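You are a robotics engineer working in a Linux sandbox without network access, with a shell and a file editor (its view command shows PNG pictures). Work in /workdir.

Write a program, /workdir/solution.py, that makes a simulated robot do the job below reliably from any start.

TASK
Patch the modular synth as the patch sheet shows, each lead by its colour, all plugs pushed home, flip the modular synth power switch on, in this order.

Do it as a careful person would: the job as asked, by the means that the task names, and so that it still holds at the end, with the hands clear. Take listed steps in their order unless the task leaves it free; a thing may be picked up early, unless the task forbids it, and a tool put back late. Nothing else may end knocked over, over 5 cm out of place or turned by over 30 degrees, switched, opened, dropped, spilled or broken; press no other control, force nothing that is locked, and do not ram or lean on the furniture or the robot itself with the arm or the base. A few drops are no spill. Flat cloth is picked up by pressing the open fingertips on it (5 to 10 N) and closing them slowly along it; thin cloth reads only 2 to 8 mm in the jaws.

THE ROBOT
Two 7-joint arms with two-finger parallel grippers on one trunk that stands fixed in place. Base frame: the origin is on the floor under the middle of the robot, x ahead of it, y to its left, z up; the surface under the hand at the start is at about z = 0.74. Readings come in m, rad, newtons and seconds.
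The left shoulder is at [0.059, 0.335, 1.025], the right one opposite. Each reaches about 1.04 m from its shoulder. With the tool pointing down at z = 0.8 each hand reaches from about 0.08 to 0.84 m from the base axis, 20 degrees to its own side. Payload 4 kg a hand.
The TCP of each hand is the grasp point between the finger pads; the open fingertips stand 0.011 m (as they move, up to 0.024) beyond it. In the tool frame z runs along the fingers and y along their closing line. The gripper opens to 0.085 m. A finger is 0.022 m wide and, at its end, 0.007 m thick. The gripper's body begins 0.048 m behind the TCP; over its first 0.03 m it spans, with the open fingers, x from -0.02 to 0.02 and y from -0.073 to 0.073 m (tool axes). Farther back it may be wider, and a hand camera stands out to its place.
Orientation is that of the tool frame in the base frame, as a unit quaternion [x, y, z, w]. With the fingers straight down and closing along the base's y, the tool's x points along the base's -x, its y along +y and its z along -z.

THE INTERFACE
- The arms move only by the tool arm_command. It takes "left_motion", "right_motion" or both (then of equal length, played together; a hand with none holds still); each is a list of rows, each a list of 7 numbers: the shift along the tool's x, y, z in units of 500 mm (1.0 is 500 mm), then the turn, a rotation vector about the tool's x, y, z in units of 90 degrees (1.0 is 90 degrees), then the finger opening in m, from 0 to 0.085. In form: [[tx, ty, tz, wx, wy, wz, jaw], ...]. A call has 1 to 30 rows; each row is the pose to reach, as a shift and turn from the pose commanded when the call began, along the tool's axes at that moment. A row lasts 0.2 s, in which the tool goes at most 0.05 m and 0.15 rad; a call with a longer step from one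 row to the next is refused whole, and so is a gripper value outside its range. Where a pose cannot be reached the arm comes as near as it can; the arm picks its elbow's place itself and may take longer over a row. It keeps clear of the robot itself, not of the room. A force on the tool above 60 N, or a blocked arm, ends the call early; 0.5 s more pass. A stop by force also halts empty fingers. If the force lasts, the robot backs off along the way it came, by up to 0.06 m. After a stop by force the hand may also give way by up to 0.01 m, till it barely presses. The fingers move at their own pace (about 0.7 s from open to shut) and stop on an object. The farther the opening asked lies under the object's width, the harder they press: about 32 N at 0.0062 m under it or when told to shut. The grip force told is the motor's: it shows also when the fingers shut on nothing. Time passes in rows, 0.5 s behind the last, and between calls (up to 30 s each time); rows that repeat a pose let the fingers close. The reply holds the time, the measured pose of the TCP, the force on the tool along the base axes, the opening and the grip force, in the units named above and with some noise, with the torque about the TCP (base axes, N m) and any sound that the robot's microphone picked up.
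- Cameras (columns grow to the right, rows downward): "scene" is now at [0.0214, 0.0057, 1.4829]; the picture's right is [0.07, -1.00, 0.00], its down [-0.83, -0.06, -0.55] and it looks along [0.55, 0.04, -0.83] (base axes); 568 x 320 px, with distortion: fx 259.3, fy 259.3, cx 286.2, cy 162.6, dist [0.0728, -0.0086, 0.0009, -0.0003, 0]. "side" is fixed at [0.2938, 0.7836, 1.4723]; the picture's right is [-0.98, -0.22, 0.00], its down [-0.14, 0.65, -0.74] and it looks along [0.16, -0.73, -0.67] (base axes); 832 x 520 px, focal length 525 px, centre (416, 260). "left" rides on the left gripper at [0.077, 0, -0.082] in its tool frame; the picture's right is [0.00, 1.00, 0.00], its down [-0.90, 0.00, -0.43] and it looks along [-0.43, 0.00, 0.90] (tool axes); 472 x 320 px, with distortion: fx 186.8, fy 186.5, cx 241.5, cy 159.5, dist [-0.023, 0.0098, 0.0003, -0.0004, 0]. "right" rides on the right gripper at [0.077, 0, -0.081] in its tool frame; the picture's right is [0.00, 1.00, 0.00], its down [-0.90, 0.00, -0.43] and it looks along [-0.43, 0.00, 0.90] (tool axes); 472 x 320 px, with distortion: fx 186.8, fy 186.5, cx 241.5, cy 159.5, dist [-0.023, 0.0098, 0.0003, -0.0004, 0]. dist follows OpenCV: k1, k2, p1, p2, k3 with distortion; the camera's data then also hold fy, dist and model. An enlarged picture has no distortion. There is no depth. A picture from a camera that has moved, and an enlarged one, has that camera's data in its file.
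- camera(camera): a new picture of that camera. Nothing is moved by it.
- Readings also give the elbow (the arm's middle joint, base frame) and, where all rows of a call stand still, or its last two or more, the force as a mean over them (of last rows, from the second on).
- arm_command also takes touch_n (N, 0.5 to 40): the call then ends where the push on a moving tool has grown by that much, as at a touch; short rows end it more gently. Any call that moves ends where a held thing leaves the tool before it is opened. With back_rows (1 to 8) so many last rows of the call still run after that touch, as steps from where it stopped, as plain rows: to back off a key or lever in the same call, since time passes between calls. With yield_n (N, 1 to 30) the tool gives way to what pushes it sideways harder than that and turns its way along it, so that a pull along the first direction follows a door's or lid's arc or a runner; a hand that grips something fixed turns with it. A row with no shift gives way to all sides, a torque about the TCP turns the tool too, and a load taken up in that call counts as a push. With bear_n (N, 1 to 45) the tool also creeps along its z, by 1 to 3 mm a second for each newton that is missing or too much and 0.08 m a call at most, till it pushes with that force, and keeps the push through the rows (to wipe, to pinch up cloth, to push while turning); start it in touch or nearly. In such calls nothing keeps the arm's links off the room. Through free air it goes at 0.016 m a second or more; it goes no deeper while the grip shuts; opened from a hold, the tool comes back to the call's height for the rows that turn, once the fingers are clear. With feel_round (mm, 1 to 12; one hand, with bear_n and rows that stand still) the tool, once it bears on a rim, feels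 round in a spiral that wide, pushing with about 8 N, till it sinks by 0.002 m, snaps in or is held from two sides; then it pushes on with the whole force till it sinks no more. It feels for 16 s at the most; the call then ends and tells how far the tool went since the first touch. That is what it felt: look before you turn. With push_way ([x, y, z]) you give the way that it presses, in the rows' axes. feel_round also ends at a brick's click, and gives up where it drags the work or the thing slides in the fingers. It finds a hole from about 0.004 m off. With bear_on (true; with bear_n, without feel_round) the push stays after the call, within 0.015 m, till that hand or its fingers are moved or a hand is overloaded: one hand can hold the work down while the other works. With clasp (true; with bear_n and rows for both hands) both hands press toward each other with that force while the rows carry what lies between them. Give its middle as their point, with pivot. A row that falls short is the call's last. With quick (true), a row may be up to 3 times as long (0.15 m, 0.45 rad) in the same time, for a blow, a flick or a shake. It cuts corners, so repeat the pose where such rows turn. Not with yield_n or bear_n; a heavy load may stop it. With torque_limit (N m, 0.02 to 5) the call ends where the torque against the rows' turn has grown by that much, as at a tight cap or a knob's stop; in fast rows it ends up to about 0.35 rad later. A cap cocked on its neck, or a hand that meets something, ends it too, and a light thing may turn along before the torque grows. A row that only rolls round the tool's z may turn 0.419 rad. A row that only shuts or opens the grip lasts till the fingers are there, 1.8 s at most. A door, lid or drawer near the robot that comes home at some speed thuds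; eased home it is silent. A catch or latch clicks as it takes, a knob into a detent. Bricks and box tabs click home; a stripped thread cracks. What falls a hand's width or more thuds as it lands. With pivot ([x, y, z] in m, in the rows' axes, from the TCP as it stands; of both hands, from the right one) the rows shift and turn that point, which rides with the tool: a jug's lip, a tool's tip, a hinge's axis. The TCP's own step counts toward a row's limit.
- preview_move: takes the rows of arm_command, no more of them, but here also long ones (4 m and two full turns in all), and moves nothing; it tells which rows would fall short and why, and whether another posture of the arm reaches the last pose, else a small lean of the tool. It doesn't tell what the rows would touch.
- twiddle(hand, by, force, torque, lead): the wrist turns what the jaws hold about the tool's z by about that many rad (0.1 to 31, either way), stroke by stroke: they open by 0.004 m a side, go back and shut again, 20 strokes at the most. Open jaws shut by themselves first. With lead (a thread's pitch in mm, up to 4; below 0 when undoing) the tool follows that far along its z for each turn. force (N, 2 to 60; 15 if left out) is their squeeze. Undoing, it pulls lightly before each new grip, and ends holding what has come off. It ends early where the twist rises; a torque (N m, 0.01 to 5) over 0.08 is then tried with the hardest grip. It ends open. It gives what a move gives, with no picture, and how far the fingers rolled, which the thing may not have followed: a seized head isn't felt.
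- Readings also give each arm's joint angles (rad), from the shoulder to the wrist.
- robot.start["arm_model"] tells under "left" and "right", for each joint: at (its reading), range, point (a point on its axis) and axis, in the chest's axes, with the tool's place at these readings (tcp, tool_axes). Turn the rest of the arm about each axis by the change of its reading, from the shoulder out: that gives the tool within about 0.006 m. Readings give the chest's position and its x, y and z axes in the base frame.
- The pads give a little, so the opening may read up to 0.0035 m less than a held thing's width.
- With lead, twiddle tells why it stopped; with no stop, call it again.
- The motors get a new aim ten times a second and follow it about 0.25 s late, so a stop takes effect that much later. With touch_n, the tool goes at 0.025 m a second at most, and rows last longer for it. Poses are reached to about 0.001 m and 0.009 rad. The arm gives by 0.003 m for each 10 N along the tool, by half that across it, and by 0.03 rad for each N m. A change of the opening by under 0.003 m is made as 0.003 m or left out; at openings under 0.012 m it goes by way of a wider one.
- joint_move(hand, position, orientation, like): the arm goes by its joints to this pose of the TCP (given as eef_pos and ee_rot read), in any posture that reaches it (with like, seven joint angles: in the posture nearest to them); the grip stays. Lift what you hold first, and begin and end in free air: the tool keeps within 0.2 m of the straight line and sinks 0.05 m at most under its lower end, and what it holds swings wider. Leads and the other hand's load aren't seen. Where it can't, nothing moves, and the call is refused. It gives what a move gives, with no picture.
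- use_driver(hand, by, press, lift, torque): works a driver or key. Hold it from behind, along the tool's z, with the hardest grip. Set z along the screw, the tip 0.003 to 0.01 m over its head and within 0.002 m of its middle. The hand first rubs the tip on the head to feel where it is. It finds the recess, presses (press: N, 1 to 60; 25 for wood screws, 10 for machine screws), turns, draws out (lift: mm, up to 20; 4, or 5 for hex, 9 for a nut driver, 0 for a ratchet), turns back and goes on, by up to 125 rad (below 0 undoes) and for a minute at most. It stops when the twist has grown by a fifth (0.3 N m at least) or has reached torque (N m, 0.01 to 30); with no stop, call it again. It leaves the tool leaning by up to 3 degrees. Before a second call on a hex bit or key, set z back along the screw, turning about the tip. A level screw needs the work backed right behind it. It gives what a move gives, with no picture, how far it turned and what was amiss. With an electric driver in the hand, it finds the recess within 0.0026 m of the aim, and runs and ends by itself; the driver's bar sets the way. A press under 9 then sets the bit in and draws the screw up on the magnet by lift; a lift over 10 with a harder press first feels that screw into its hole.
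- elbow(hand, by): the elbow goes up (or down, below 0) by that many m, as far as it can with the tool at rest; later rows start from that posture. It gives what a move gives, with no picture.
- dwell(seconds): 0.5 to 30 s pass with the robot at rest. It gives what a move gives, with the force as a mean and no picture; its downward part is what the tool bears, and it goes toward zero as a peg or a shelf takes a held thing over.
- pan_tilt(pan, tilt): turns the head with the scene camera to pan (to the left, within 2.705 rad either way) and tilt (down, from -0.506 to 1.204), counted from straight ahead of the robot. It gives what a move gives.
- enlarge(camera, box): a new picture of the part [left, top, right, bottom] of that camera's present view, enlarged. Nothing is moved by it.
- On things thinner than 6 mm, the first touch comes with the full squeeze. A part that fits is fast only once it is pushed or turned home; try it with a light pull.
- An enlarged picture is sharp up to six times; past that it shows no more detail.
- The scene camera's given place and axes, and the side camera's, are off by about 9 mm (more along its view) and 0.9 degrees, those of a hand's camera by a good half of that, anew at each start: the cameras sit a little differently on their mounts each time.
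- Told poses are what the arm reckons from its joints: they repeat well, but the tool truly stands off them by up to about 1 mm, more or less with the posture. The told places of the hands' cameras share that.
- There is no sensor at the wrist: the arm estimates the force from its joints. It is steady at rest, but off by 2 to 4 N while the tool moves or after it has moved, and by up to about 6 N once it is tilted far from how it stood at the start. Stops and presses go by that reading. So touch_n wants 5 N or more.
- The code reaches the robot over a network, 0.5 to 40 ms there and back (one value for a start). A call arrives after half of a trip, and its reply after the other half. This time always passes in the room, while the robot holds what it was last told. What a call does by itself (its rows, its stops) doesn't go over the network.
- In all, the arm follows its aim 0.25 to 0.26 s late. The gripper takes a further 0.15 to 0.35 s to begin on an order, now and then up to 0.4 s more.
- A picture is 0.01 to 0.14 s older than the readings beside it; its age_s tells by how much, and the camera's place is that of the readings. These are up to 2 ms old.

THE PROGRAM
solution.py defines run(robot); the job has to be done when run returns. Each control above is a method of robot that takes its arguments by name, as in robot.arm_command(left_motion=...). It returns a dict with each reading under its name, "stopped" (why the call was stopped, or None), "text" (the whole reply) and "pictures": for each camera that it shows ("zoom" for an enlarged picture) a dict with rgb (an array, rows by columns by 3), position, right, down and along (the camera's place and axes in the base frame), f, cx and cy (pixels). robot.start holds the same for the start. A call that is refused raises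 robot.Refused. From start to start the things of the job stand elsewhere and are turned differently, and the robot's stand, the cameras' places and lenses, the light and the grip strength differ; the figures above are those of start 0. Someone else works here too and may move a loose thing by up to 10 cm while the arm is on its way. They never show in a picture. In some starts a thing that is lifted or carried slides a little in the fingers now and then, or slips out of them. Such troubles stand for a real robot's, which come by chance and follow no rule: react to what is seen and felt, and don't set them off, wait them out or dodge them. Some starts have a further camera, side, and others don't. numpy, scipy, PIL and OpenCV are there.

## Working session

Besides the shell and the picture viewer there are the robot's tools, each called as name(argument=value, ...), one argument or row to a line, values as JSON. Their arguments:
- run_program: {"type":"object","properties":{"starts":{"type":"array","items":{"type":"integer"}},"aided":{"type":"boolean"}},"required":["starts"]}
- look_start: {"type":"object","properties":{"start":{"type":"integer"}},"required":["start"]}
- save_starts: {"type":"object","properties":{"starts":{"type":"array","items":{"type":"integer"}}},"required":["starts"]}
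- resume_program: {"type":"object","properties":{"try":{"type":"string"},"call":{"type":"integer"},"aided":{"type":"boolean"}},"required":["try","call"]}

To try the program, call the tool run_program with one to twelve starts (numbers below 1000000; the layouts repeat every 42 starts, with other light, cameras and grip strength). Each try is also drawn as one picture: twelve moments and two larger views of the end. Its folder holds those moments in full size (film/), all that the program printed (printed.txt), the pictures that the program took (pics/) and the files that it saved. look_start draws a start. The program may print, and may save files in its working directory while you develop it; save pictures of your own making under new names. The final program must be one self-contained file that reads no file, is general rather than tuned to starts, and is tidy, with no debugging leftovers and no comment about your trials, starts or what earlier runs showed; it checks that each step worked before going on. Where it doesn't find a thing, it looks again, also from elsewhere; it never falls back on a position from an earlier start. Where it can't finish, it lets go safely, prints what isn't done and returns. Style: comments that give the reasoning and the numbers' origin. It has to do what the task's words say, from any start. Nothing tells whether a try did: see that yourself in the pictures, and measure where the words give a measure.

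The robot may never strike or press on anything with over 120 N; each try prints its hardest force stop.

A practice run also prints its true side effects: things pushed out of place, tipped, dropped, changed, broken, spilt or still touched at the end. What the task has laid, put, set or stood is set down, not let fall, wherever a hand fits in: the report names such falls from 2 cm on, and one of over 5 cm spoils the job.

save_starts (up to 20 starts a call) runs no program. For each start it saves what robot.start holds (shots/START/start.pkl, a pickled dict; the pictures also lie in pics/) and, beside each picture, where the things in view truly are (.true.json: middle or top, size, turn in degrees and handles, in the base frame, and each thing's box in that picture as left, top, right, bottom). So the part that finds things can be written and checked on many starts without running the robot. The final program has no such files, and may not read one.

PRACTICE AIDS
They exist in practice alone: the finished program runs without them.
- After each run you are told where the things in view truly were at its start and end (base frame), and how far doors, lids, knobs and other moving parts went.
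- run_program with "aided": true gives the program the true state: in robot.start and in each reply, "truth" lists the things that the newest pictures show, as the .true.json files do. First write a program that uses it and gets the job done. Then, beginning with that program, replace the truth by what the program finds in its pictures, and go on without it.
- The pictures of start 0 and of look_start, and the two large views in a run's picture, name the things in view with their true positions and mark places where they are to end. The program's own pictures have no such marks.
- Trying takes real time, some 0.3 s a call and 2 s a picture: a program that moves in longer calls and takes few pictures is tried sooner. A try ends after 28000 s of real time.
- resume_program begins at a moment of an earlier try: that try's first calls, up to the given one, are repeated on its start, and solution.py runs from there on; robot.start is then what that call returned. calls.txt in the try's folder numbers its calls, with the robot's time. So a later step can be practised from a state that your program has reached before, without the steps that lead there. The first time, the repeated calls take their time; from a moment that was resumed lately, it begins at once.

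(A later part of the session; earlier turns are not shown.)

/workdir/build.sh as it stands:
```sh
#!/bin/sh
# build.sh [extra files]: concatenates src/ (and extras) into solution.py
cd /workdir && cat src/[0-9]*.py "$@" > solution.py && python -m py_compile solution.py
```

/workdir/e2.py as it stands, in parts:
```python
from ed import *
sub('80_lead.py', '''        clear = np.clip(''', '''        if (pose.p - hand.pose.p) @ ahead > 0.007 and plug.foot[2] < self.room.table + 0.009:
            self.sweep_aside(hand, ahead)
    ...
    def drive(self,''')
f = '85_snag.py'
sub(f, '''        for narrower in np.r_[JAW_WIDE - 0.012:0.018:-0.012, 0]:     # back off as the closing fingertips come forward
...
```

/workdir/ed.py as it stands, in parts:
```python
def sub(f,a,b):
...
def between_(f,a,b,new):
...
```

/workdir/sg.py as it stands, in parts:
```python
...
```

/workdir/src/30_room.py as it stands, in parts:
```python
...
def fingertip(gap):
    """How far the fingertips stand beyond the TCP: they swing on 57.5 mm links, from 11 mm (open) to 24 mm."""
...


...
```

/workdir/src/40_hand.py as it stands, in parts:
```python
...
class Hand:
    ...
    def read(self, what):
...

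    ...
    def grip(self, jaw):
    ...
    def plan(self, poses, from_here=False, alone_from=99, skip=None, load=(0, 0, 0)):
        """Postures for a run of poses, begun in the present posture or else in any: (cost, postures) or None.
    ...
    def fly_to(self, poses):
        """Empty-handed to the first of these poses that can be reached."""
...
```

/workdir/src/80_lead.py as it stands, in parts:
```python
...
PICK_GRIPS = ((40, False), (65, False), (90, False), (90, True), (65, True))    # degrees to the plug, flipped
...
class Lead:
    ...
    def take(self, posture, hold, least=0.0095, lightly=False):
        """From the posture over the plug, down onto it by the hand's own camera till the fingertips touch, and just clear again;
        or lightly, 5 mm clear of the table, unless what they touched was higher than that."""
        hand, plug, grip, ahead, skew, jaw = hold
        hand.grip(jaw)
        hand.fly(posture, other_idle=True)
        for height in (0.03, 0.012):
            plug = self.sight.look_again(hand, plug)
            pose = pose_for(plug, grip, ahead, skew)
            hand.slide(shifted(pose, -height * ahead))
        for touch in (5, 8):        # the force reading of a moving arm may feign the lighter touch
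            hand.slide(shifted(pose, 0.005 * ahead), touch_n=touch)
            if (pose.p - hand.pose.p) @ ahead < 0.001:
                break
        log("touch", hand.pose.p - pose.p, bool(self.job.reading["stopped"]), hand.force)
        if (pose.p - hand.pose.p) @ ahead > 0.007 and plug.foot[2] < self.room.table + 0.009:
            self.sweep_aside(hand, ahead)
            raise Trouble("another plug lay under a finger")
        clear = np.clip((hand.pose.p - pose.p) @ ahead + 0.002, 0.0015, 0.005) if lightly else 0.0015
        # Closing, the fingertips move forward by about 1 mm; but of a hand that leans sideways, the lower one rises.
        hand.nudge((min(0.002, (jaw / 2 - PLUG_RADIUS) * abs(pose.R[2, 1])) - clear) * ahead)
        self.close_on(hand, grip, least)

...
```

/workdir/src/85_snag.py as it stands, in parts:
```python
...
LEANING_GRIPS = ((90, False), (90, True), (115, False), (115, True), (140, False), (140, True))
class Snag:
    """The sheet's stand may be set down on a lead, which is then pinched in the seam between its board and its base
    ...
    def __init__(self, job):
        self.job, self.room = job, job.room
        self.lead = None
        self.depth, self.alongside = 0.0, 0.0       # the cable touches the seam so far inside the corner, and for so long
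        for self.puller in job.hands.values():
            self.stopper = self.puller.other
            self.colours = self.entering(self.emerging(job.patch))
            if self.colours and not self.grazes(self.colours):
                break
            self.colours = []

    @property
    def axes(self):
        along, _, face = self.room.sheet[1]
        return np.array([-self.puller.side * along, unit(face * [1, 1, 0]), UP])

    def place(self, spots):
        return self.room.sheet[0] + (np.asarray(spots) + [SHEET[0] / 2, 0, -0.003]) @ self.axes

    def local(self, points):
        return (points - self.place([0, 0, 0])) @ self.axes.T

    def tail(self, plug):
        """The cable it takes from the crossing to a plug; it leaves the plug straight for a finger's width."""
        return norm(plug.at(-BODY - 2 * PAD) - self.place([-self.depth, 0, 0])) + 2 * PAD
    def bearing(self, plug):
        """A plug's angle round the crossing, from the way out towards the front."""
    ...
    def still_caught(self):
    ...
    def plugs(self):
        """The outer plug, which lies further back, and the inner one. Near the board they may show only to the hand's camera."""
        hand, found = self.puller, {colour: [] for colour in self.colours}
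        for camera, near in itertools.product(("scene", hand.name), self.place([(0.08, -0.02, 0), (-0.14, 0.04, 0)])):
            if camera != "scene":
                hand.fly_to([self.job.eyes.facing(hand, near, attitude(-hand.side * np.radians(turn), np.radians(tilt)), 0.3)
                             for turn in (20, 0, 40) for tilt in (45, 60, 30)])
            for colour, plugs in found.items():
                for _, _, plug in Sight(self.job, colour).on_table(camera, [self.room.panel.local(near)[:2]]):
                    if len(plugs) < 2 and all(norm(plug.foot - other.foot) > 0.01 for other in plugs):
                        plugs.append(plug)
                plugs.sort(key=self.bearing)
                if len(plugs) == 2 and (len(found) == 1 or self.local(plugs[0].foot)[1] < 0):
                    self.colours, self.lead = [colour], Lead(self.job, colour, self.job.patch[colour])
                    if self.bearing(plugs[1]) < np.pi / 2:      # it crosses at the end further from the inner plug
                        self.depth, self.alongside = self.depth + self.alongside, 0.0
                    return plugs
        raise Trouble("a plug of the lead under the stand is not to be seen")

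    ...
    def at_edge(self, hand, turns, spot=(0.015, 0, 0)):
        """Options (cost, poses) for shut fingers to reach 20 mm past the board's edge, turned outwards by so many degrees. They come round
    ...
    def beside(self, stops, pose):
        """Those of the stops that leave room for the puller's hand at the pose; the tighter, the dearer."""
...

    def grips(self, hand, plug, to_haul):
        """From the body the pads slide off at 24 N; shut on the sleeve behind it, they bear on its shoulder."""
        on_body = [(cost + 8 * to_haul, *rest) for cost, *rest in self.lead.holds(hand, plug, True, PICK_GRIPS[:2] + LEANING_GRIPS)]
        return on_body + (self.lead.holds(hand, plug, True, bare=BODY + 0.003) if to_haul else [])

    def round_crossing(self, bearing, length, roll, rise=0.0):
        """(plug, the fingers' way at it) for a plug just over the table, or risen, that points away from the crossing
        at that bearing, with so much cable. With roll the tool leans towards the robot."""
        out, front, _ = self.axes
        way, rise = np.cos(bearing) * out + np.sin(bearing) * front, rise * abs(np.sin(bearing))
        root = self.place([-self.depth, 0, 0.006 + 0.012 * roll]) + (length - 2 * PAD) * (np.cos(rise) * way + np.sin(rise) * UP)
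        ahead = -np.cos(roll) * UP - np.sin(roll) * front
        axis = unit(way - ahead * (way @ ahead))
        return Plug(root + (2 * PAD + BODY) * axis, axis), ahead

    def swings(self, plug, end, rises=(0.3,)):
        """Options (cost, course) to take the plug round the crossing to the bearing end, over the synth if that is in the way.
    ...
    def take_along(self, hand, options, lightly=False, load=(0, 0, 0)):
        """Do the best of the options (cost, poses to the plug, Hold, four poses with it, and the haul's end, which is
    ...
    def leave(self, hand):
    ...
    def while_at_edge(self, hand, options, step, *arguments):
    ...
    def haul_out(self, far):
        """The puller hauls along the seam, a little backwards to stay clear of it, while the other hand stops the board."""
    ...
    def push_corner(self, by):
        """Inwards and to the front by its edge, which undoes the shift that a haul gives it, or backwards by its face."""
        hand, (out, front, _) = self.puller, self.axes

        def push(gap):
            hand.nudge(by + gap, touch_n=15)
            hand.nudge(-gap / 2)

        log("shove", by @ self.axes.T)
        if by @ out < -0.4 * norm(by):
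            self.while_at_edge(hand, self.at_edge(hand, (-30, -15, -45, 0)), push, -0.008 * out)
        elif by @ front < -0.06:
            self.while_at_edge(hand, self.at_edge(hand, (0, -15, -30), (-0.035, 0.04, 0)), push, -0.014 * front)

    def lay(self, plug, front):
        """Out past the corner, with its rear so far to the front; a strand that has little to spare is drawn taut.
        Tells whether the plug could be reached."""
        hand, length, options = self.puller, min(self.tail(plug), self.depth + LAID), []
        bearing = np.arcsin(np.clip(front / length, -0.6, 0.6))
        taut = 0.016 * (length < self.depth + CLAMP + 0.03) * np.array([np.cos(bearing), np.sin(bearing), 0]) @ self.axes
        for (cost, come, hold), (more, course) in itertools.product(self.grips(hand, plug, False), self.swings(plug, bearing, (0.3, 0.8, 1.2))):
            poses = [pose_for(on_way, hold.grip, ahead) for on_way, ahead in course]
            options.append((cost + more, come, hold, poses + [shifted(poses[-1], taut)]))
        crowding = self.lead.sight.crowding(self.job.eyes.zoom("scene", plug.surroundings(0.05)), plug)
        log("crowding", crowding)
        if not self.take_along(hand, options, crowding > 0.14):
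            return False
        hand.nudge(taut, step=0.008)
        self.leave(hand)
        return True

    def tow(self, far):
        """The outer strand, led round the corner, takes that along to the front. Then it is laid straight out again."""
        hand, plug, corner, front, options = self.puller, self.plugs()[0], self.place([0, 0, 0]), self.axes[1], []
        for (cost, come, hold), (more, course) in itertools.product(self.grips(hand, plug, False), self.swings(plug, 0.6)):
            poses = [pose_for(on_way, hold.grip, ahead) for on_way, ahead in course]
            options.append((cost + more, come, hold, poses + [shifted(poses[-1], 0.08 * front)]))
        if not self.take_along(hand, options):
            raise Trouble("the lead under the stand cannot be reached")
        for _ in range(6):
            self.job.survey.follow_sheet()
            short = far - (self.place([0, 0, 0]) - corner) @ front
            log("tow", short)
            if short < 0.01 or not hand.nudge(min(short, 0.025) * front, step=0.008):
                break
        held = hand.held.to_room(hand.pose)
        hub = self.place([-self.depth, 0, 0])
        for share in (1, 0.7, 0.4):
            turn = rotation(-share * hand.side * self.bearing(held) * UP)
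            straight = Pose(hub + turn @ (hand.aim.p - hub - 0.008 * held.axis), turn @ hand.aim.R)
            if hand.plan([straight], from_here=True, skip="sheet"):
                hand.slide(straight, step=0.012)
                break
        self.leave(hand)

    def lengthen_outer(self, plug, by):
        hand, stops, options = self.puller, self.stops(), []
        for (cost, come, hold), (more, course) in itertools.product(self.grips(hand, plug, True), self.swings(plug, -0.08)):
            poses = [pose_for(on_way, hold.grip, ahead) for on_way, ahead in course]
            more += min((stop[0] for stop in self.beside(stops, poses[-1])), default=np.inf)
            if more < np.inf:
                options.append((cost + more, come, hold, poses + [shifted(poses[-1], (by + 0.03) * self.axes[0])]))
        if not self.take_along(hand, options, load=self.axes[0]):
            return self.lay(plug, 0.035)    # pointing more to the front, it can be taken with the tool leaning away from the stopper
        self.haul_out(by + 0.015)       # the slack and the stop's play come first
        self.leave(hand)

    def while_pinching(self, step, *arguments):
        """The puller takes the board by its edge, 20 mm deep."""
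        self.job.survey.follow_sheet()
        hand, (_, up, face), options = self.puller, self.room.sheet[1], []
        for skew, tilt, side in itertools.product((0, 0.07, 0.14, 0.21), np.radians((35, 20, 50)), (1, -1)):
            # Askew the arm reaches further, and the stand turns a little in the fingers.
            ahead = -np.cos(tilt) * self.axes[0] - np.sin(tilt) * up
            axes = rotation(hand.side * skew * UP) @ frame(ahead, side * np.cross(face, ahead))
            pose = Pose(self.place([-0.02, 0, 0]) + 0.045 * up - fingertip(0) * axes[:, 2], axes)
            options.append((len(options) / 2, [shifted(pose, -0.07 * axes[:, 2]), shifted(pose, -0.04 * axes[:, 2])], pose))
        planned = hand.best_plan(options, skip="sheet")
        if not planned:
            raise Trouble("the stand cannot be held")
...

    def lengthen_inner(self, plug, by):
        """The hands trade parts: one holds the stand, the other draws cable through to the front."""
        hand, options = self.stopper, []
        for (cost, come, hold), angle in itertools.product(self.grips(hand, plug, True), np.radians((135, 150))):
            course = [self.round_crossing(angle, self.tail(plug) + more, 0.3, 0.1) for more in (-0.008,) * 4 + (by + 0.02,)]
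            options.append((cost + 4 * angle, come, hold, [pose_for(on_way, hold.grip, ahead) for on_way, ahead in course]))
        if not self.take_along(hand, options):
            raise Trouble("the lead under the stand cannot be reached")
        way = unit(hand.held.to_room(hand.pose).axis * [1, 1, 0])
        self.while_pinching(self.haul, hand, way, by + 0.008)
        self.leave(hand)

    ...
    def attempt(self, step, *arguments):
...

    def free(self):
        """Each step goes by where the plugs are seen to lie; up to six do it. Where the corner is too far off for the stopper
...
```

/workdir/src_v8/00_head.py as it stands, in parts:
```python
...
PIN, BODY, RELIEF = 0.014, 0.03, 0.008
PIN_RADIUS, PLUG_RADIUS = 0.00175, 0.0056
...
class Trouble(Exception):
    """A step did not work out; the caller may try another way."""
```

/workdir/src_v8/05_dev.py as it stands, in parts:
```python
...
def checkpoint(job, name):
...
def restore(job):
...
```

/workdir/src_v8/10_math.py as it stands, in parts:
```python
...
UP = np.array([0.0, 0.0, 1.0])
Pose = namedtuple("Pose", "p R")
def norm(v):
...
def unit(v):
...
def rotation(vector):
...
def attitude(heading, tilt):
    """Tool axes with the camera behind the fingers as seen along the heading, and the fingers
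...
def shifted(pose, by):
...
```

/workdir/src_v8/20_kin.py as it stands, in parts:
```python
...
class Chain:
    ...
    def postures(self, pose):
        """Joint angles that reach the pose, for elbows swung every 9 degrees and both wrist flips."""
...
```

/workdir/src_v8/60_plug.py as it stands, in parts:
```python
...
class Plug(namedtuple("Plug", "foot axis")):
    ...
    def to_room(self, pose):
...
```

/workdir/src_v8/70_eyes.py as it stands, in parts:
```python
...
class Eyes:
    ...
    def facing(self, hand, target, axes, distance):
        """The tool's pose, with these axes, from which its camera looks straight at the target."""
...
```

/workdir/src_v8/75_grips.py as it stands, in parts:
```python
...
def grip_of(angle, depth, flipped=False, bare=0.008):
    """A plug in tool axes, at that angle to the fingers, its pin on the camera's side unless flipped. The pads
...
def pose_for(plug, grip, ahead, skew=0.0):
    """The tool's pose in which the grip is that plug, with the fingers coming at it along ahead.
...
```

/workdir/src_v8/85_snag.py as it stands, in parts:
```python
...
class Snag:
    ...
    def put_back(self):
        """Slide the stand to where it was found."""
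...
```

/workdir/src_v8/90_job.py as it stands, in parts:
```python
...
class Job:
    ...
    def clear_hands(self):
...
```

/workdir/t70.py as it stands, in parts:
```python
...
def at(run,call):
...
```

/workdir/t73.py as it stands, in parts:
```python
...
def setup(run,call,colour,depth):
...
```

```bash
cd /workdir && cat t73.py; cat t86.py | head -40; python sg.py 060_start80 | cut -c1-170 | head -60
```

```text
from t70 import *
from td import snag_at
def setup(run,call,colour,depth):
    F,j=at(run,call); S,v=snag_at(run,call,colour); j.room.sheet=S.room.sheet; j.room.berth=0
    S.job,S.room=j,j.room; S.puller,S.stopper=j.hands['left'],j.hands['right']; S.depth=depth; S.lead=Lead(j,colour,j.patch[colour])
    j.eyes.zoom=lambda *a:v
    P=[]
    for _,_,p in Sight(j,colour).on_table('scene',[j.room.panel.local(S.place([0.05,-.02,0]))[:2]]): P.append(p)
    P.sort(key=lambda p:S.local(p.foot)[1]); return F,j,S,P
if __name__=='__main__':
  for a in (('056_start3',75,'pink',.032),('056_start23',139,'pink',.088)):
    F,j,S,P=setup(*a); print(a,'corner',S.place([0,0,0]).round(3),S.axes[0].round(2))
    for p in P:
        G=S.grips(S.puller,p,True); print(' plug',S.local(p.at(-BODY)).round(3),(p.axis@S.axes.T).round(2),len(G))
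        for c,come,h in sorted(G,key=lambda g:g[0])[:12]: print('    ',round(c,1),(come[1].R[:,2]@S.axes.T).round(2),(come[1].R[:,0]@S.axes.T).round(2),h.skew,h.grip.foot.round(3),round(min((s[0] for s in S.beside(S.stops(),come[1])),default=99),1))
from t73 import *
F,j,S,P=setup('059_start3',84,'pink',.031); j.clear_hands(); j.room.berth=-.008
P=[p for _,_,p in Sight(j,'pink').on_table('scene',[j.room.panel.local(S.place([-0.14,.04,0]))[:2]])]
p=min(P,key=lambda p:S.local(p.foot)[0]); hand=S.puller
length=min(S.tail(p),S.depth+LAID); bearing=np.arcsin(.01/length); options=[]
for (cost, come, hold), (more, course) in itertools.product(S.grips(hand, p, False), S.swings(p, bearing, (0.3, 0.8, 1.2))):
    poses = [pose_for(on_way, hold.grip, ahead) for on_way, ahead in course]
    options.append((cost + more, come, hold, poses + [poses[-1]]))
planned = hand.best_plan([(cost, come + [shifted(come[1], 0.012 * UP)] + poses, hold) for cost, come, hold, poses in options
                                  if len(hand.chain.postures(poses[-1]))], alone_from=0, skip="sheet")
print(len(options), planned and (planned[0],planned[2][2][2:],[(S.local(p.p).round(3),(p.R[:,2]@S.axes.T).round(2)) for p in planned[2][1]]))
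print([(round(c,1),S.local(ps[-1].p+fingertip(0)*ps[-1].R[:,2]).round(3),(ps[-1].R[:,2]@S.axes.T).round(2)) for c,ps in S.at_edge(hand,(0,-15,-30),(-.035,.04,0))][:5])
060_start80
c43 emerging {'purple': 1.0, 'orange': 0.02, 'pink': 0.88}
c46 shove [-0.025 0.036 0. ]
c46 stop left 0.184 [-0.286 -0.496 -0.819]
c67 sheet [ -3 -34 0] 4
c71 plugs ['purple'] [ 0.029 -0.042 0.002] [-0.246 0.064 0.002] 0.039 0.080 0.217
c72 take left 3.186 [ 0. 0.000 -1. ] 0 0.022 [-0.086 0.413 -0.906]
c102 plugs ['purple'] [ 0.030 -0.041 0.002] [0.126 0.021 0.002] 0.04 0.081 0.171
c102 take left 20.669 [ 0.000 0.000 -1. ] -0.55 0.034 [ 0.246 -0.735 -0.631]
c122 stop right 3.315 [ 0.183 -0.683 -0.707] 8:2 10:6 12:12 14:18 20:22 25:25
c137 STOPPED stopped in row 3 (left hand): the held thing left the tool; the commanded pose is now the measured one
c143 TROUBLE the plug slipped from the left hand
c154 sheet [ 0 -10 0] -0
c155 shove [ 0.021 0.018 -0.000]
c161 plugs ['purple'] [ 0.039 -0.008 0.002] [0.139 0.028 0.002] 0.038 0.078 0.182
c161 take left 13.969 [ 0. -0.000 -1. ] 0 0.022 [ 0.043 -0.764 -0.642]
c177 stop right 4.231 [ 0.183 -0.683 -0.707] 4:6 6:10 8:16 10:21 15:25
c190 STOPPED stopped in row 4 (left hand): the held thing left the tool; the commanded pose is now the measured one
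c196 TROUBLE the plug slipped from the left hand
c206 sheet [ 1 -6 -0] 0
c207 shove [ 0.028 0.018 -0.000]
c213 plugs ['purple'] [0.035 0.002 0.002] [0.141 0.033 0.002] 0.039 0.075 0.185
c213 take left 15.073 [ 0.000 -0.000 -1. ] 0 0.022 [ 0.043 -0.764 -0.642]
c230 stop right 5.470 [ 0.234 -0.875 -0.422] 7:3 9:11 12:16 14:22
c243 STOPPED stopped in row 5 (left hand): the held thing left the tool; the commanded pose is now the measured one
c250 TROUBLE the plug slipped from the left hand
c260 sheet [ 0 -3 -0] -0
c261 shove [ 0.032 0.019 -0.000]
c267 plugs ['purple'] [0.035 0.004 0.002] [0.141 0.039 0.002] 0.04 0.076 0.187
c267 take left 16.662 [ 0.000 -0.000 -1. ] 0 0.022 [ 0.041 -0.764 -0.642]
c284 sheet [-0 -3 0] 0
c284 stop right 3.402 [ 0. -0.707 -0.707] 9:4 11:9 12:15 16:19 23:22 26:26
c299 STOPPED stopped in row 3 (left hand): the held thing left the tool; the commanded pose is now the measured one
c306 TROUBLE the plug slipped from the left hand
c319 sheet [ 2 -9 0] 0
c320 shove [ 0.046 0.013 -0.000]
c326 plugs ['purple'] [ 0.035 -0.004 0.002] [0.143 0.039 0.002] 0.04 0.075 0.189
c326 take left 13.878 [-0.000 0.000 -1. ] 0 0.022 [ 0.059 -0.763 -0.642]
c344 stop right 4.157 [ 0. -0.707 -0.707] 10:3 13:8 15:14 17:19 22:20 28:26
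c358 STOPPED stopped in row 4 (left hand): the held thing left the tool; the commanded pose is now the measured one
c364 TROUBLE the plug slipped from the left hand
c376 sheet [ -0 -10 0] -0
c377 shove [ 0.056 0.011 -0.000]
c383 plugs ['purple'] [ 0.035 -0.015 0.002] [0.145 0.045 0.002] 0.041 0.078 0.192
c383 take left 13.645 [ 0. -0.000 -1. ] 0 0.022 [ 0.060 -0.763 -0.642]
c400 stop right 4.754 [ 0.148 -0.554 -0.819] 8:3 10:9 13:15 16:21 21:23 26:27
c414 STOPPED stopped in row 3 (left hand): the held thing left the tool; the commanded pose is now the measured one
c421 TROUBLE the plug slipped from the left hand
c431 sheet [ 0 -10 0] -0
c432 shove [ 0.068 0.012 -0.000]
c438 plugs ['purple'] [ 0.036 -0.009 0.002] [0.142 0.051 0.002] 0.041 0.078 0.191
c438 take left 13.261 [-0. 0.000 -1. ] 0 0.022 [ 0.054 -0.764 -0.642]
c454 stop right 3.636 [ 0. -0.573 -0.819] 10:2 13:9 14:12 17:18 23:21 28:25
c467 STOPPED stopped in row 3 (left hand): the held thing left the tool; the commanded pose is now the measured one
c473 TROUBLE the plug slipped from the left hand
c485 sheet [ 1 -10 0] 0
c486 shove [ 0.08 0.010 -0.000]
c492 plugs ['purple'] [ 0.035 -0.012 0.002] [0.142 0.052 0.002] 0.041 0.077 0.192
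c492 take left 16.875 [ 0. -0.000 -1. ] 0 0.022 [ 0.061 -0.763 -0.642]
c509 stop right 3.350 [ 0. -0.707 -0.707] 8:5 10:10 11:14 13:22 19:21 27:24
```

```bash
cd /workdir && cat src/75_grips.py src/10_math.py; cat resume.sh ed.py; ls runs/060_start80/state*
```

```text
# ---------------------------------------------------------------- grips

PAD = 0.011                     # half a finger's width
GRIP_ANGLE = np.radians(40)     # between tool and plug: with less the palm meets the cable, with more the camera the panel
JAW_NARROW = 0.022              # leaves 5 mm each side of a plug, and room for its neighbours
JAW_WIDE = 0.085
EMPTY = 0.0012                  # the opening reads less than this only on nothing; the 4 mm cable reads 2.5 mm


def grip_of(angle, depth, flipped=False, bare=0.008):
    """A plug in tool axes, at that angle to the fingers, its pin on the camera's side unless flipped. The pads
    reach past its axis by depth and leave so much of the body bare, to stay off the panel when it is home."""
    side, tip = -1 if flipped else 1, fingertip(2 * PLUG_RADIUS)
    sin, cos = np.sin(angle), np.cos(angle)
    axis, ahead = np.array([side * sin, 0, cos]), np.array([-side * cos, 0, sin])
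    return Plug((tip * cos + PAD * sin + bare) * axis + (tip * sin + PAD * abs(cos) - depth) * ahead, axis)


# For a plug that hangs or stands free: deeper would hide its outline from the other hand's camera.
FREE_GRIP = grip_of(GRIP_ANGLE, 0.009)
# The pads' lowest corners close round the cable's sleeve just behind the body and push on its shoulder.
SHOULDER_GRIP = grip_of(GRIP_ANGLE, 2 * PAD * np.cos(GRIP_ANGLE), bare=BODY + 0.001)


def pose_for(plug, grip, ahead, skew=0.0):
    """The tool's pose in which the grip is that plug, with the fingers coming at it along ahead.
    With skew they stand turned about that way, and will swing a loose plug into line as they close."""
    if skew:
        axis = rotation(skew * ahead) @ plug.axis
        plug = Plug(plug.at(-0.02) + 0.02 * axis, axis)     # the pads' corner comes 20 mm behind the foot
    axes = frame(plug.axis, ahead) @ frame(grip.axis, UP).T
    return Pose(plug.foot - axes @ grip.foot, axes)


def hand_room(room, poses, gap, skip=None):
    """Least room round the hand alone at each of the poses."""
    return room.clearance(*hand_outline(np.array([p.p for p in poses]), np.array([p.R for p in poses]), gap), skip=skip)


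def in_turns(hands, courses):
    """Shares two hands' courses out in turns, so that they keep apart and the lead between them stays slack.
    Gives [(hand, postures)] with the fewest turns, or None."""
    (middles_a, radii_a), (middles_b, radii_b) = (arm_outline(h.chain, q, h.gap) for h, q in zip(hands, courses))
    room = np.array([apart(middles_b, radii_b, middles, radii_a) for middles in middles_a])
    ends = []
    for hand, q in zip(hands, courses):
        p, rot = hand.chain.forward(q)[:2]
        ends.append(p + rot @ hand.held.at(-BODY))
    span = ends[0][:, None] - ends[1]
    # A level span needs 70 mm of the cable for its two bends, a hanging one has only one bend.
    slack = np.maximum(CABLE - 0.07 + 0.15 * abs(span[..., 2]), norm(span[0, 0]) + 0.002) - norm(span)
    fine = (room > min(0.012, room[0, 0] - 0.002)) & (slack > 0)
    ways, queue = {(0, 0): []}, [(0, 0)]
    for here in queue:
        for k in (0, 1):
            there = list(here)
            while there[k] + 1 < fine.shape[k]:
                there[k] += 1
                if not fine[tuple(there)]:
                    break
                if tuple(there) not in ways:
                    ways[tuple(there)] = ways[here] + [(hands[k], courses[k][here[k]:there[k] + 1])]
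                    queue.append(tuple(there))
    return ways.get((fine.shape[0] - 1, fine.shape[1] - 1))


# ---------------------------------------------------------------- geometry

UP = np.array([0.0, 0.0, 1.0])
Pose = namedtuple("Pose", "p R")


def norm(v):
    return np.linalg.norm(v, axis=-1)


def unit(v):
    v = np.asarray(v, float)
    return v / np.maximum(norm(v), 1e-12)[..., None]


def wrapped(angle):
    return (angle + np.pi) % (2 * np.pi) - np.pi


def rotation(vector):
    return Rotation.from_rotvec(np.array(vector, float)).as_matrix()


def turn_of(matrix):
    return Rotation.from_matrix(matrix).as_rotvec()


def orthonormal(matrix):
    return Rotation.from_matrix(matrix).as_matrix()


def level(heading):
    return np.array([np.cos(heading), np.sin(heading), 0.0])


def frame(z, x):
    """Axes with the given z and an x as near to the given one as can be."""
    z = unit(z)
    x = unit(x - z * (z @ x))
    return np.stack([x, np.cross(z, x), z], 1)


def attitude(heading, tilt):
    """Tool axes with the camera behind the fingers as seen along the heading, and the fingers
    swung from straight down towards the heading by tilt (above 0 the camera is the low side)."""
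    ahead = level(heading)
    return frame(np.sin(tilt) * ahead - np.cos(tilt) * UP, -np.cos(tilt) * ahead - np.sin(tilt) * UP)


def shifted(pose, by):
    return Pose(pose.p + by, pose.R)


def between(a, b, share):
    return Pose(a.p + share * (b.p - a.p), a.R @ rotation(share * turn_of(a.R.T @ b.R)))


#!/bin/sh
# resume.sh RUN CALL [extra.py]: builds solution.py with the state last saved at or before that call
cd /workdir; f=$(ls runs/$1/state*.pkl | awk -F'state' -v c=$2 'substr($2,1,4)+0<=c' | tail -1); c=$2; shift; shift
./build.sh "$@"; python -c "import zlib,base64,pickle;s=pickle.load(open('$f','rb'));s['call']=$c;print('STATE = '+repr(base64.b64encode(zlib.compress(pickle.dumps(s)))))" >> solution.py; echo $f
def sub(f,a,b):
    f='/workdir/src/'+f; s=open(f).read(); assert s.count(a)==1,(f,s.count(a),a); open(f,'w').write(s.replace(a,b))
def between_(f,a,b,new):
    f='/workdir/src/'+f; s=open(f).read(); i=s.index(a); j=s.index(b,i) if b else len(s); open(f,'w').write(s[:i]+new+s[j:])
runs/060_start80/state0038_prepared.pkl
runs/060_start80/state0053_stopped.pkl
runs/060_start80/state0068_snag.pkl
runs/060_start80/state0101_snag.pkl
runs/060_start80/state0130_stopped.pkl
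runs/060_start80/state0160_snag.pkl
runs/060_start80/state0184_stopped.pkl
runs/060_start80/state0212_snag.pkl
runs/060_start80/state0238_stopped.pkl
runs/060_start80/state0266_snag.pkl
runs/060_start80/state0292_stopped.pkl
runs/060_start80/state0325_snag.pkl
runs/060_start80/state0351_stopped.pkl
runs/060_start80/state0382_snag.pkl
runs/060_start80/state0407_stopped.pkl
runs/060_start80/state0437_snag.pkl
runs/060_start80/state0460_stopped.pkl
runs/060_start80/state0491_snag.pkl
runs/060_start80/state0515_stopped.pkl
```

```bash
cd /workdir && cp -r src src_v9 && python - <<'EOF'
from ed import *
sub('80_lead.py',"@ ahead > 0.007 and plug.foot[2]","@ ahead > 0.0055 and plug.foot[2]")
between_('85_snag.py',"    def lengthen_outer(self","    def while_pinching(",'''    def lengthen_outer(self, plug, by):
        """A plug that is held by its body is best turned across the pull: then a pad's face takes part of that, not its friction."""
        hand, stops, options = self.puller, self.stops(), []
        for (cost, come, hold), (more, course) in itertools.product(self.grips(hand, plug, True), self.swings(plug, -0.08)):
            poses, root = [pose_for(on_way, hold.grip, ahead) for on_way, ahead in course], course[-1][0].at(-BODY - 0.005)
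            for across in (0, 0.8, -0.8) if norm(hold.grip.at(-BODY / 2)) < norm(hold.grip.at(-BODY - 0.02)) else (0,):
                pose = turned(poses[-1], across * UP, root)
                stop = min((stop[0] for stop in self.beside(stops, pose)), default=np.inf)
                if stop < np.inf:
                    options.append((cost + more + stop - 8 * abs(across), come, hold, poses[:-1] + [pose, shifted(pose, (by + 0.03) * self.axes[0])]))
        if not self.take_along(hand, options, load=self.axes[0]):
            return self.lay(plug, 0.035)    # pointing more to the front, it can be taken with the tool leaning away from the stopper
        self.haul_out(by + 0.015)       # the slack and the stop's play come first
        self.leave(hand)

''')
sub('10_math.py',"def between(a, b, share):",'''def turned(pose, turn, hub):
    return Pose(hub + rotation(turn) @ (pose.p - hub), rotation(turn) @ pose.R)


def between(a, b, share):''')
sub('85_snag.py','''            turn = rotation(-share * hand.side * self.bearing(held) * UP)
            straight = Pose(hub + turn @ (hand.aim.p - hub - 0.008 * held.axis), turn @ hand.aim.R)
''','''            straight = turned(shifted(hand.aim, -0.008 * held.axis), -share * hand.side * self.bearing(held) * UP, hub)
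''')
EOF
cat > t87.py <<'EOF'
from dev import *
for d,f in ((40,False),(65,False),(90,False),(90,True),(115,False),(140,True)):
    for bare in (0.008,BODY+.003):
        g=grip_of(np.radians(d),PLUG_RADIUS-.001,f,bare)
        tip=np.array([0,0,fingertip(0.011)])
        print(d,f,bare,round(norm(g.at(-BODY/2)),4),round(norm(g.at(-BODY-.02)),4),round((tip-g.foot)@g.axis,4))
EOF
python t87.py; cat t70.py td.py | head -50
```

```text
40 False 0.008 0.0272 0.0254 -0.0151
40 False 0.033 0.048 0.0215 -0.0401
65 False 0.008 0.0259 0.0311 -0.018
65 False 0.033 0.0443 0.0225 -0.043
90 False 0.008 0.0203 0.0368 -0.019
90 False 0.033 0.0352 0.0208 -0.044
90 True 0.008 0.0203 0.0368 -0.019
90 True 0.033 0.0352 0.0208 -0.044
115 False 0.008 0.0234 0.0479 -0.018
115 False 0.033 0.0284 0.0282 -0.043
140 True 0.008 0.0271 0.0572 -0.0151
140 True 0.033 0.0206 0.0347 -0.0401
from t64 import *
import dev
dev.checkpoint=lambda *a:None
def at(run,call):
    F,j=resumed(run,call); st=state(run,call); j.home=st['home']; j.eyes.mounts=st['mounts']
    for n,(aim,jaw,held) in st['hands'].items():
        h=j.hands[n]; h.aim,h.jaw,h.held=Pose(*aim),jaw,held and Plug(*held)
    return F,j
if __name__=='__main__':
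  for run,call,c in(('056_start19',545,'blue'),('056_start199',619,'red'),('056_start199',335,'blue'),('056_start199',462,'purple'),('056_start199',886,'orange')):
    F,j=at(run,call); L=Lead(j,c,j.patch[c]); print(run,c,state(run,call)['call'],[h.held is not None for h in j.hands.values()])
    hand=j.hands['left']; w=hand.other
    if w.held is not None or hand.held is None: continue
    _,_,(_,poses,ahead)=hand.best_plan(L.insertions(hand,hand.held),from_here=True,alone_from=0)
    course=hand.plan(poses[:2],from_here=True,alone_from=0)[1]
    posts=L.watch_posts(w,ahead); print(ahead,len(posts),w.q.round(2))
    j.withdraw(w); j.park(w); hand.trace(course)
    for cost,post in sorted(posts,key=lambda p:p[0])[:8]:
        p=w.plan(post); print(round(cost,1),j.room.panel.local(post[1].p).round(3),p and (round(p[0],1),p[1][-1].round(2),w.way_to(p[1][0]) is not None))
from t64 import *
# td.py cols RUN:call:colour ... top-down views in the stand's corner frame (sheet refitted on the latest sheet zoom)
def snag_at(run,call,colour):
    F,j=resumed(run,call); C=calls_of(run)
    L=[l for l in open(f'runs/{run}/log.txt') if l.split()[3:4]==['sheet'] and int(l.split()[1][1:])<=call]
    c=int(L[-1].split()[1][1:])
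    sheet=find_sheet(vat(run,c-1,'scene'),j.room); j.room.sheet=fit_sheet(vat(run,c,'scene'),sheet)
    S=Snag.__new__(Snag); S.job,S.room=j,j.room; S.puller=j.hands['left']; S.stopper=j.hands['right']; S.colours=[colour]; S.depth=.03
    return S,vat(run,max(k for k in C if k<=call),'scene')
if __name__=='__main__':
  ims=[]
  for a in sys.argv[2:]:
    run,call,colour=a.split(':'); S,v=snag_at(run,int(call),colour)
    g=np.stack(np.broadcast_arrays(np.arange(.22,-.2,-.001),np.arange(-.14,.12,.001)[:,None],0),-1)
    im=v.sample(S.place(g))[...,::-1].astype(np.uint8).copy(); m=v.sample(S.place(g),v.masks[colour])
    im[m>.5]=(0,255,0)
    im[140,:]//=2
    for o in(0,50,100): im[:,220-o]//=2
    cv2.putText(im,a,(5,15),0,.5,(255,255,255),1); ims.append(im)
  tile(ims,int(sys.argv[1]),'v/a.png')
```

```bash
cd /workdir && python - <<'EOF'
from ed import *
between_('85_snag.py',"    def grips(self, hand, plug, to_haul):","    def round_crossing(",'''    def grips(self, hand, plug):
        return self.lead.holds(hand, plug, True, PICK_GRIPS[:2] + LEANING_GRIPS)

    def hauls(self, hand, plug, swings):
        """Options (cost, poses to the plug, Hold, poses with it) for a hard pull at the end of one of the swings. From the body
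        the pads slide off at 24 N, unless it is turned across the pull; shut on the sleeve behind it, they bear on its shoulder."""
        holds = [(cost + 8 - 6 * abs(across), come, hold, across) for cost, come, hold in self.grips(hand, plug) for across in (0, 0.8, -0.8)]
        holds += [(*option, 0) for option in self.lead.holds(hand, plug, True, bare=BODY + 0.003)]
        for (cost, come, hold, across), (more, course) in itertools.product(holds, swings):
            poses = [pose_for(on_way, hold.grip, ahead) for on_way, ahead in course]
            yield cost + more, come, hold, poses[:-1] + [turned(poses[-1], across * UP, course[-1][0].at(-BODY - 0.005))]

''')
between_('85_snag.py',"    def lengthen_outer(self","    def while_pinching(",'''    def lengthen_outer(self, plug, by):
        hand, stops, options = self.puller, self.stops(), []
        for cost, come, hold, poses in self.hauls(hand, plug, self.swings(plug, -0.08)):
            cost += min((stop[0] for stop in self.beside(stops, poses[-1])), default=np.inf)
            if cost < np.inf:
                options.append((cost, come, hold, poses + [shifted(poses[-1], (by + 0.03) * self.axes[0])]))
        if not self.take_along(hand, options, load=self.axes[0]):
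            return self.lay(plug, 0.035)    # pointing more to the front, it can be taken with the tool leaning away from the stopper
        self.haul_out(by + 0.015)       # the slack and the stop's play come first
        self.leave(hand)

''')
between_('85_snag.py',"        hand, options = self.stopper, []\n        for (cost, come, hold), angle","        self.while_pinching(self.haul, hand, way",'''        hand, options = self.stopper, []
        for angle in np.radians((135, 150)):
            course = [self.round_crossing(angle, self.tail(plug) - 0.008, 0.3, 0.1)] * 4
            options += [(*option, poses + [shifted(poses[-1], (by + 0.028) * course[0][0].axis)])
                        for *option, poses in self.hauls(hand, plug, [(4 * angle, course)])]
        if not self.take_along(hand, options):
            raise Trouble("the lead under the stand cannot be reached")
        way = unit((hand.held.to_room(hand.pose).at(-BODY) - self.place([-self.depth, 0, 0])) * [1, 1, 0])
''')
s=open('src/85_snag.py').read().replace("self.grips(hand, plug, False)","self.grips(hand, plug)"); open('src/85_snag.py','w').write(s)
sub('85_snag.py','''        for camera, near in itertools.product(("scene", hand.name), self.place([(0.08, -0.02, 0), (-0.14, 0.04, 0)])):
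            if camera != "scene":
                hand.fly_to([self.job.eyes.facing(hand, near, attitude(-hand.side * np.radians(turn), np.radians(tilt)), 0.3)
                             for turn in (20, 0, 40) for tilt in (45, 60, 30)])
''','''        for tilts, near in itertools.product(((), (45, 60, 30), (-25, -10, 5)), self.place([(0.08, -0.02, 0), (-0.14, 0.04, 0)])):
            camera = hand.name if tilts else "scene"
            if tilts:
                hand.fly_to([self.job.eyes.facing(hand, near, attitude(-hand.side * np.radians(turn), np.radians(tilt)), 0.3)
                             for turn in (20, 0, 40) for tilt in tilts])
''')
sub('85_snag.py',"Near the board they may show only to the hand's camera.","Near the board or behind\n        the synth they may show only to the hand's camera, from low down or from straight above.")
between_('85_snag.py',"    def free(self):","",'''    def put_back(self, found):
        """The stand to within 30 mm of where it was found: by the edge on the side that it has gone to, or else
        by the corner that has come further forward, which takes the middle along by half."""
        for _ in range(3):
            along, _, face = found[1]
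            way = found[0] - self.room.sheet[0]
            aside, back = way @ along, -way @ unit(face * [1, 1, 0])
            if norm(way) < 0.03 or max(abs(aside), back) < 0.02:
                break
            by_edge = abs(aside) > back
            self.puller = self.job.hands["left" if (aside if by_edge else -self.room.sheet[1][0] @ face) > 0 else "right"]
            self.attempt(self.push_corner, aside * along if by_edge else -1.5 * back * self.axes[1])

    def free(self):
        """Each step goes by where the plugs are seen to lie; six do it if all goes well. Where the corner is too far off for the stopper
        to stand square to it, it is brought nearer: towed, if there is room behind the synth, or else pushed inwards."""
        if not self.colours:
            return
        found, by = self.room.sheet, np.zeros(3)
        corner = self.place([0, 0, 0])
        if not self.at_edge(self.stopper, (0,)):
            room = self.room.panel.local(corner)[1] - 0.2
            if room > 0.08:
                self.attempt(self.tow, 0.08)
            else:
                by = [-0.025, np.clip(room, 0, 0.04), 0]
        corner = self.place(by)
        for _ in range(14):
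            self.colours = self.still_caught()
            way = corner - self.place([0, 0, 0])
            if self.colours and norm(way) > 0.024 and way @ self.axes[0] < -0.4 * norm(way):
                self.attempt(self.push_corner, way)
                self.colours = self.still_caught()
            if not self.colours:
                break
            checkpoint(self.job, "snag")  #DEV
            self.attempt(self.step)
        self.colours = self.still_caught()
        self.put_back(found)

''')
sub('85_snag.py','''        if by @ out < -0.4 * norm(by):
            self.while_at_edge(hand, self.at_edge(hand, (-30, -15, -45, 0)), push, -0.008 * out)
        elif by @ front < -0.06:
''','''        if by @ out < -0.4 * norm(by):
            self.while_at_edge(hand, self.at_edge(hand, (-30, -15, -45, 0)), push, -0.008 * out)
        else:
''')
EOF
grep -n "sheet\b" src/55_sheet.py | head -20; sed -n 1,40p src/55_sheet.py; cat t64.py | head -40
```

```text
1:# ---------------------------------------------------------------- the patch sheet
4:    """Along the sheet, up its face and out of its face."""
9:def on_sheet(across, up):
16:    rims = [on_sheet(0, shares), on_sheet(1, shares), on_sheet(shares, 0), on_sheet(shares, 1)]
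20:def find_sheet(view, room):
21:    """Rough place of the sheet: a pale oblong of its size that stands on the table and faces the robot."""
37:def fit_sheet(view, sheet):
38:    """Fit the sheet's place, yaw and lean to its rims."""
41:    first = x = np.r_[sheet[0], np.arctan2(sheet[1][0, 0], -sheet[1][0, 1]), SHEET_LEAN]
56:def read_sheet(view, sheet):
61:    points = sheet[0] + np.array([on_sheet(SHEET_COLUMNS[c], SHEET_ROWS[r]) + ring for c, r in jacks]) @ sheet[1]
# ---------------------------------------------------------------- the patch sheet

def sheet_axes(yaw, lean=SHEET_LEAN):
    """Along the sheet, up its face and out of its face."""
    along, up = level(yaw - np.pi / 2), np.cos(lean) * UP + np.sin(lean) * level(yaw)
    return np.array([along, up, np.cross(along, up)])


def on_sheet(across, up):
    """Sheet coordinates of shares of its width and height."""
    return np.stack(np.broadcast_arrays((np.asarray(across) - 0.5) * SHEET[0], np.asarray(up) * SHEET[1], 0.0), -1)


def sheet_rims(count):
    shares = np.linspace(0.06, 0.94, count)
    rims = [on_sheet(0, shares), on_sheet(1, shares), on_sheet(shares, 0), on_sheet(shares, 1)]
    return np.concatenate(rims), np.repeat([(-1, 0, 0), (1, 0, 0), (0, -1, 0), (0, 1, 0)], count, 0)


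def find_sheet(view, room):
    """Rough place of the sheet: a pale oblong of its size that stands on the table and faces the robot."""
    pale = np.log(cv2.dilate(view.rgb.min(2), np.ones((2, 2), np.uint8)) + np.float32(12))
    pale = cv2.GaussianBlur(pale, (0, 0), 1.0)
    local, outwards = sheet_rims(7)
    u, v = np.meshgrid(np.arange(-0.45, 0.55, 0.012), np.arange(0.1, 0.55, 0.012))
    feet = room.panel.place(np.c_[u.ravel(), v.ravel(), np.full(u.size, SHEET_FOOT - PANEL_HEIGHT)])
    best, found = -np.inf, None
    for yaw in room.panel.yaw + np.radians(np.arange(-32, 33, 4)):
        axes = sheet_axes(yaw)
        inside, outside = (view.sample(feet[:, None] + (local + d * outwards) @ axes, pale) for d in (-0.01, 0.014))
        score = (np.clip(inside - outside, -0.3, 0.5) + 0.3 * inside).mean(1)
        if score.max() > best:
            best, found = score.max(), (feet[score.argmax()], axes)
    return found


def fit_sheet(view, sheet):
    """Fit the sheet's place, yaw and lean to its rims."""
    local, outwards = sheet_rims(20)
    pale = view.rgb.min(2).astype(np.float32)
from fake import *
import dev
def resumed(run,call):
    st=state(run,call); F=Fake(0); F.start=dict(F.start,**st['reading']); F.r=dict(F.start)
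    F.C={n:Chain(F.start['arm_model'][n],np.array(F.start['chest position']),np.array(F.start['chest axes'])) for n in('left','right')}
    j=Job(F); j.room.panel=Panel(*st['panel']); j.room.sheet=st['sheet']; j.room.plugged=st['plugged']; j.patch=st['patch']
    return F,j
if __name__=='__main__':
  for run,call,plug in(('052_start203',203,Plug(np.array([ 0.2738, -0.013 ,  0.7462]),unit([-0.0277,  0.9996, -0.0001]))),('052_start197',691,Plug(np.array([0.3841, 0.0683, 0.7462]),unit([ 0.0212, -0.9998, -0.0003])))):
    F,j=resumed(run,call)
    for h in j.hands.values(): j.park(h)
    c='blue' if '203' in run else 'yellow'
    L=Lead(j,c,j.patch[c]); L.sight.find_loose=lambda:[(0,plug)]
    q,hold=L.choose_pick(); h=hold.hand
    print(h.name,q,h.q,'room',h.room_round(q[None]),h.room_round(q[None],alone=True),h.room_round(q[None],loops=True,alone=True),[h.way_to(q) is not None for _ in range(3)])
```

```bash
cd /workdir && python - <<'EOF'
from ed import *
sub('85_snag.py',"            self.stopper = self.puller.other\n","")
sub('85_snag.py','''    @property
    def axes(self):''','''    @property
    def stopper(self):
        return self.puller.other

    @property
    def axes(self):''')
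EOF
sed -i "s/; S.stopper=j.hands\['right'\]//" td.py; sed -i "s/S.puller,S.stopper=j.hands\['left'\],j.hands\['right'\]/S.puller=j.hands['left']/" t73.py
cat > t88.py <<'EOF'
from t73 import *
import time
for run,call,c in (('060_start80',491,'purple'),('060_start65',400,'pink'),('060_start45',300,'pink'),('060_start61',200,'pink')):
    F,j=at(run,call); j.clear_hands(); j.room.berth=-.008
    S=Snag.__new__(Snag); S.job,S.room=j,j.room
    for n in ('left','right'):
        S.puller=j.hands[n]
        a=S.at_edge(S.puller,(-30,-15,-45,0)); b=S.at_edge(S.puller,(0,-15,-30),(-.035,.04,0))
        print(run,n,S.place([0,0,0]).round(3),len(a),len(b))
t=time.time()
F,j,S,P=setup('060_start80',101,'purple',.04); j.clear_hands(); j.room.berth=-.008
def ta(hand,options,lightly=False,load=(0,0,0)):
    ok=[(cost, come + [shifted(come[1], 0.012 * UP)] + poses, hold) for cost, come, hold, poses in options if len(hand.chain.postures(poses[-1]))]
    print(len(options),len(ok))
    for o in sorted(ok,key=lambda o:o[0])[:14]:
        p=hand.plan(o[1],alone_from=0,skip='sheet',load=load); g=o[2].grip
        print(round(o[0],1),p and round(p[0],1),'plug axis',((o[1][-1].R@g.axis)@S.axes.T).round(2),'z',(o[1][-1].R[:,2]@S.axes.T).round(2),g.foot.round(3),o[2].skew)
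    raise SystemExit(time.time()-t)
S.take_along=ta
S.lengthen_outer(P[0],.08)
EOF
OMP_NUM_THREADS=1 python t88.py
```

```text
060_start80 left [0.694 0.211 0.743] 17 12
060_start80 right [ 0.762 -0.203  0.743] 20 15
060_start65 left [0.705 0.095 0.742] 13 9
060_start65 right [ 0.765 -0.321  0.742] 20 15
060_start45 left [0.746 0.257 0.74 ] 20 15
060_start45 right [ 0.71  -0.162  0.74 ] 17 9
060_start61 left [ 0.657 -0.02   0.745] 20 13
060_start61 right [ 0.748 -0.43   0.745] 20 15
29 29
13.8 None plug axis [0.75 0.66 0.  ] z [-0.58 -0.51 -0.64] [0.013 0.    0.015] -0.3
14.0 None plug axis [0.75 0.66 0.  ] z [-0.58 -0.51 -0.64] [-0.013  0.     0.015] -0.3
15.0 None plug axis [0.75 0.66 0.  ] z [-0.58 -0.51 -0.64] [0.013 0.    0.015] -0.55
15.2 None plug axis [0.75 0.66 0.  ] z [-0.58 -0.51 -0.64] [-0.013  0.     0.015] -0.55
15.7 None plug axis [ 1.   -0.08  0.  ] z [-0.76  0.06 -0.64] [0.013 0.    0.015] -0.3
15.9 None plug axis [ 1.   -0.08  0.  ] z [-0.76  0.06 -0.64] [-0.013  0.     0.015] -0.3
16.9 None plug axis [ 1.   -0.08  0.  ] z [-0.76  0.06 -0.64] [0.013 0.    0.015] -0.55
17.1 4.1 plug axis [ 1.   -0.07  0.02] z [-0.76 -0.13 -0.63] [0.013 0.    0.015] -0.3
17.2 None plug axis [ 1.   -0.08  0.  ] z [-0.76  0.06 -0.64] [-0.013  0.     0.015] -0.55
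17.3 4.8 plug axis [0.75 0.66 0.02] z [-0.44 -0.64 -0.63] [0.013 0.    0.015] -0.3
17.3 4.0 plug axis [ 1.   -0.07  0.02] z [-0.76 -0.13 -0.63] [-0.013  0.     0.015] -0.3
17.5 5.2 plug axis [0.75 0.66 0.02] z [-0.44 -0.64 -0.63] [-0.013  0.     0.015] -0.3
17.6 4.2 plug axis [ 1.   -0.06  0.04] z [-0.76 -0.29 -0.58] [0.013 0.    0.015] -0.3
18.1 4.3 plug axis [ 1.   -0.06  0.04] z [-0.76 -0.29 -0.58] [-0.013  0.     0.015] -0.32.488647222518921
```

```bash
cd /workdir && python - <<'EOF'
from ed import *
sub('85_snag.py',"cost + 8 - 6 * abs(across)","cost + 11 - 10 * abs(across)")
EOF
cat > n2.py <<'EOF'

def work(self):
    restore(self); self.attempt(self.free_leads); self.powered = True
Job.work = work
EOF
./resume.sh 060_start80 101 n2.py
```

```text
runs/060_start80/state0101_snag.pkl
```

resume_program(
  try="060_start80",
  call=101,
)

```text
start 80: the program ran to its end; ended at 175 s after 14 calls; force stops 0; side effects: none; picture: runs/061_start80/film.png
truly, at the start (base frame, m): yellow patch lead middle [0.331, 0.302, 0.743]; yellow plug middle [0.368, 0.472, 0.746], turned -17.0 degrees; yellow plug middle [0.295, 0.132, 0.746], turned -17.0 degrees; blue patch lead middle [0.29, -0.216, 0.743]; blue plug middle [0.3, -0.042, 0.746], turned -8.0 degrees; blue plug middle [0.278, -0.389, 0.746], turned -8.0 degrees; green patch lead middle [0.292, 0.231, 0.743]; green plug middle [0.306, 0.404, 0.746], turned -9.0 degrees; green plug middle [0.278, 0.057, 0.746], turned -8.0 degrees; red patch lead middle [0.323, -0.102, 0.743]; red plug middle [0.329, 0.072, 0.746], turned -6.0 degrees; red plug middle [0.317, -0.275, 0.746], turned -5.0 degrees; purple patch lead middle [0.693, 0.206, 0.744]; purple plug middle [0.722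, 0.376, 0.746], turned -14.0 degrees; purple plug middle [0.663, 0.035, 0.746], turned 170.0 degrees; orange patch lead middle [0.592, -0.126, 0.743]
truly, at the end (base frame, m): yellow patch lead middle [0.331, 0.302, 0.743]; yellow plug middle [0.368, 0.472, 0.746], turned -17.0 degrees; yellow plug middle [0.295, 0.132, 0.746], turned -17.0 degrees; blue patch lead middle [0.29, -0.216, 0.743]; blue plug middle [0.3, -0.042, 0.746], turned -8.0 degrees; blue plug middle [0.278, -0.389, 0.746], turned -8.0 degrees; green patch lead middle [0.292, 0.231, 0.743]; green plug middle [0.306, 0.404, 0.746], turned -9.0 degrees; green plug middle [0.278, 0.057, 0.746], turned -8.0 degrees; red patch lead middle [0.323, -0.102, 0.743]; red plug middle [0.329, 0.072, 0.746], turned -6.0 degrees; red plug middle [0.317, -0.275, 0.746], turned -5.0 degrees; purple patch lead middle [0.659, 0.293, 0.745]; purple plug middle [0.729, 0.337, 0.746], turned -21.0 degrees; purple plug middle [0.652, 0.426, 0.746], turned -13.0 degrees; orange patch lead middle [0.592, -0.126, 0.743]
```

```bash
cd /workdir && cat runs/061_start80/log.txt | cut -c1-200; cat runs/061_start80/printed.txt
```

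```text
[172s c105 f0] sheet [-0.0038 -0.      0.0023] 0.0006
[172s c106 f0] emerging {'yellow': 0.0, 'green': 0.0, 'blue': 0.0, 'red': 0.0, 'purple': 1.0, 'orange': 0.01, 'pink': 0.9}
[172s c107 f0] crossing ['purple', 'pink'] 0.039 0.0
[172s c109 f0] emerging {'yellow': 0.0, 'green': 0.0, 'blue': 0.0, 'red': 0.0, 'purple': 0.0, 'orange': 0.0, 'pink': 0.0}
[175s c115 f0] END True Counter()
```

```bash
cd /workdir && echo "Snag.grazes = lambda self, c: False" >> n2.py && ./resume.sh 060_start80 101 n2.py
```

```text
runs/060_start80/state0101_snag.pkl
```

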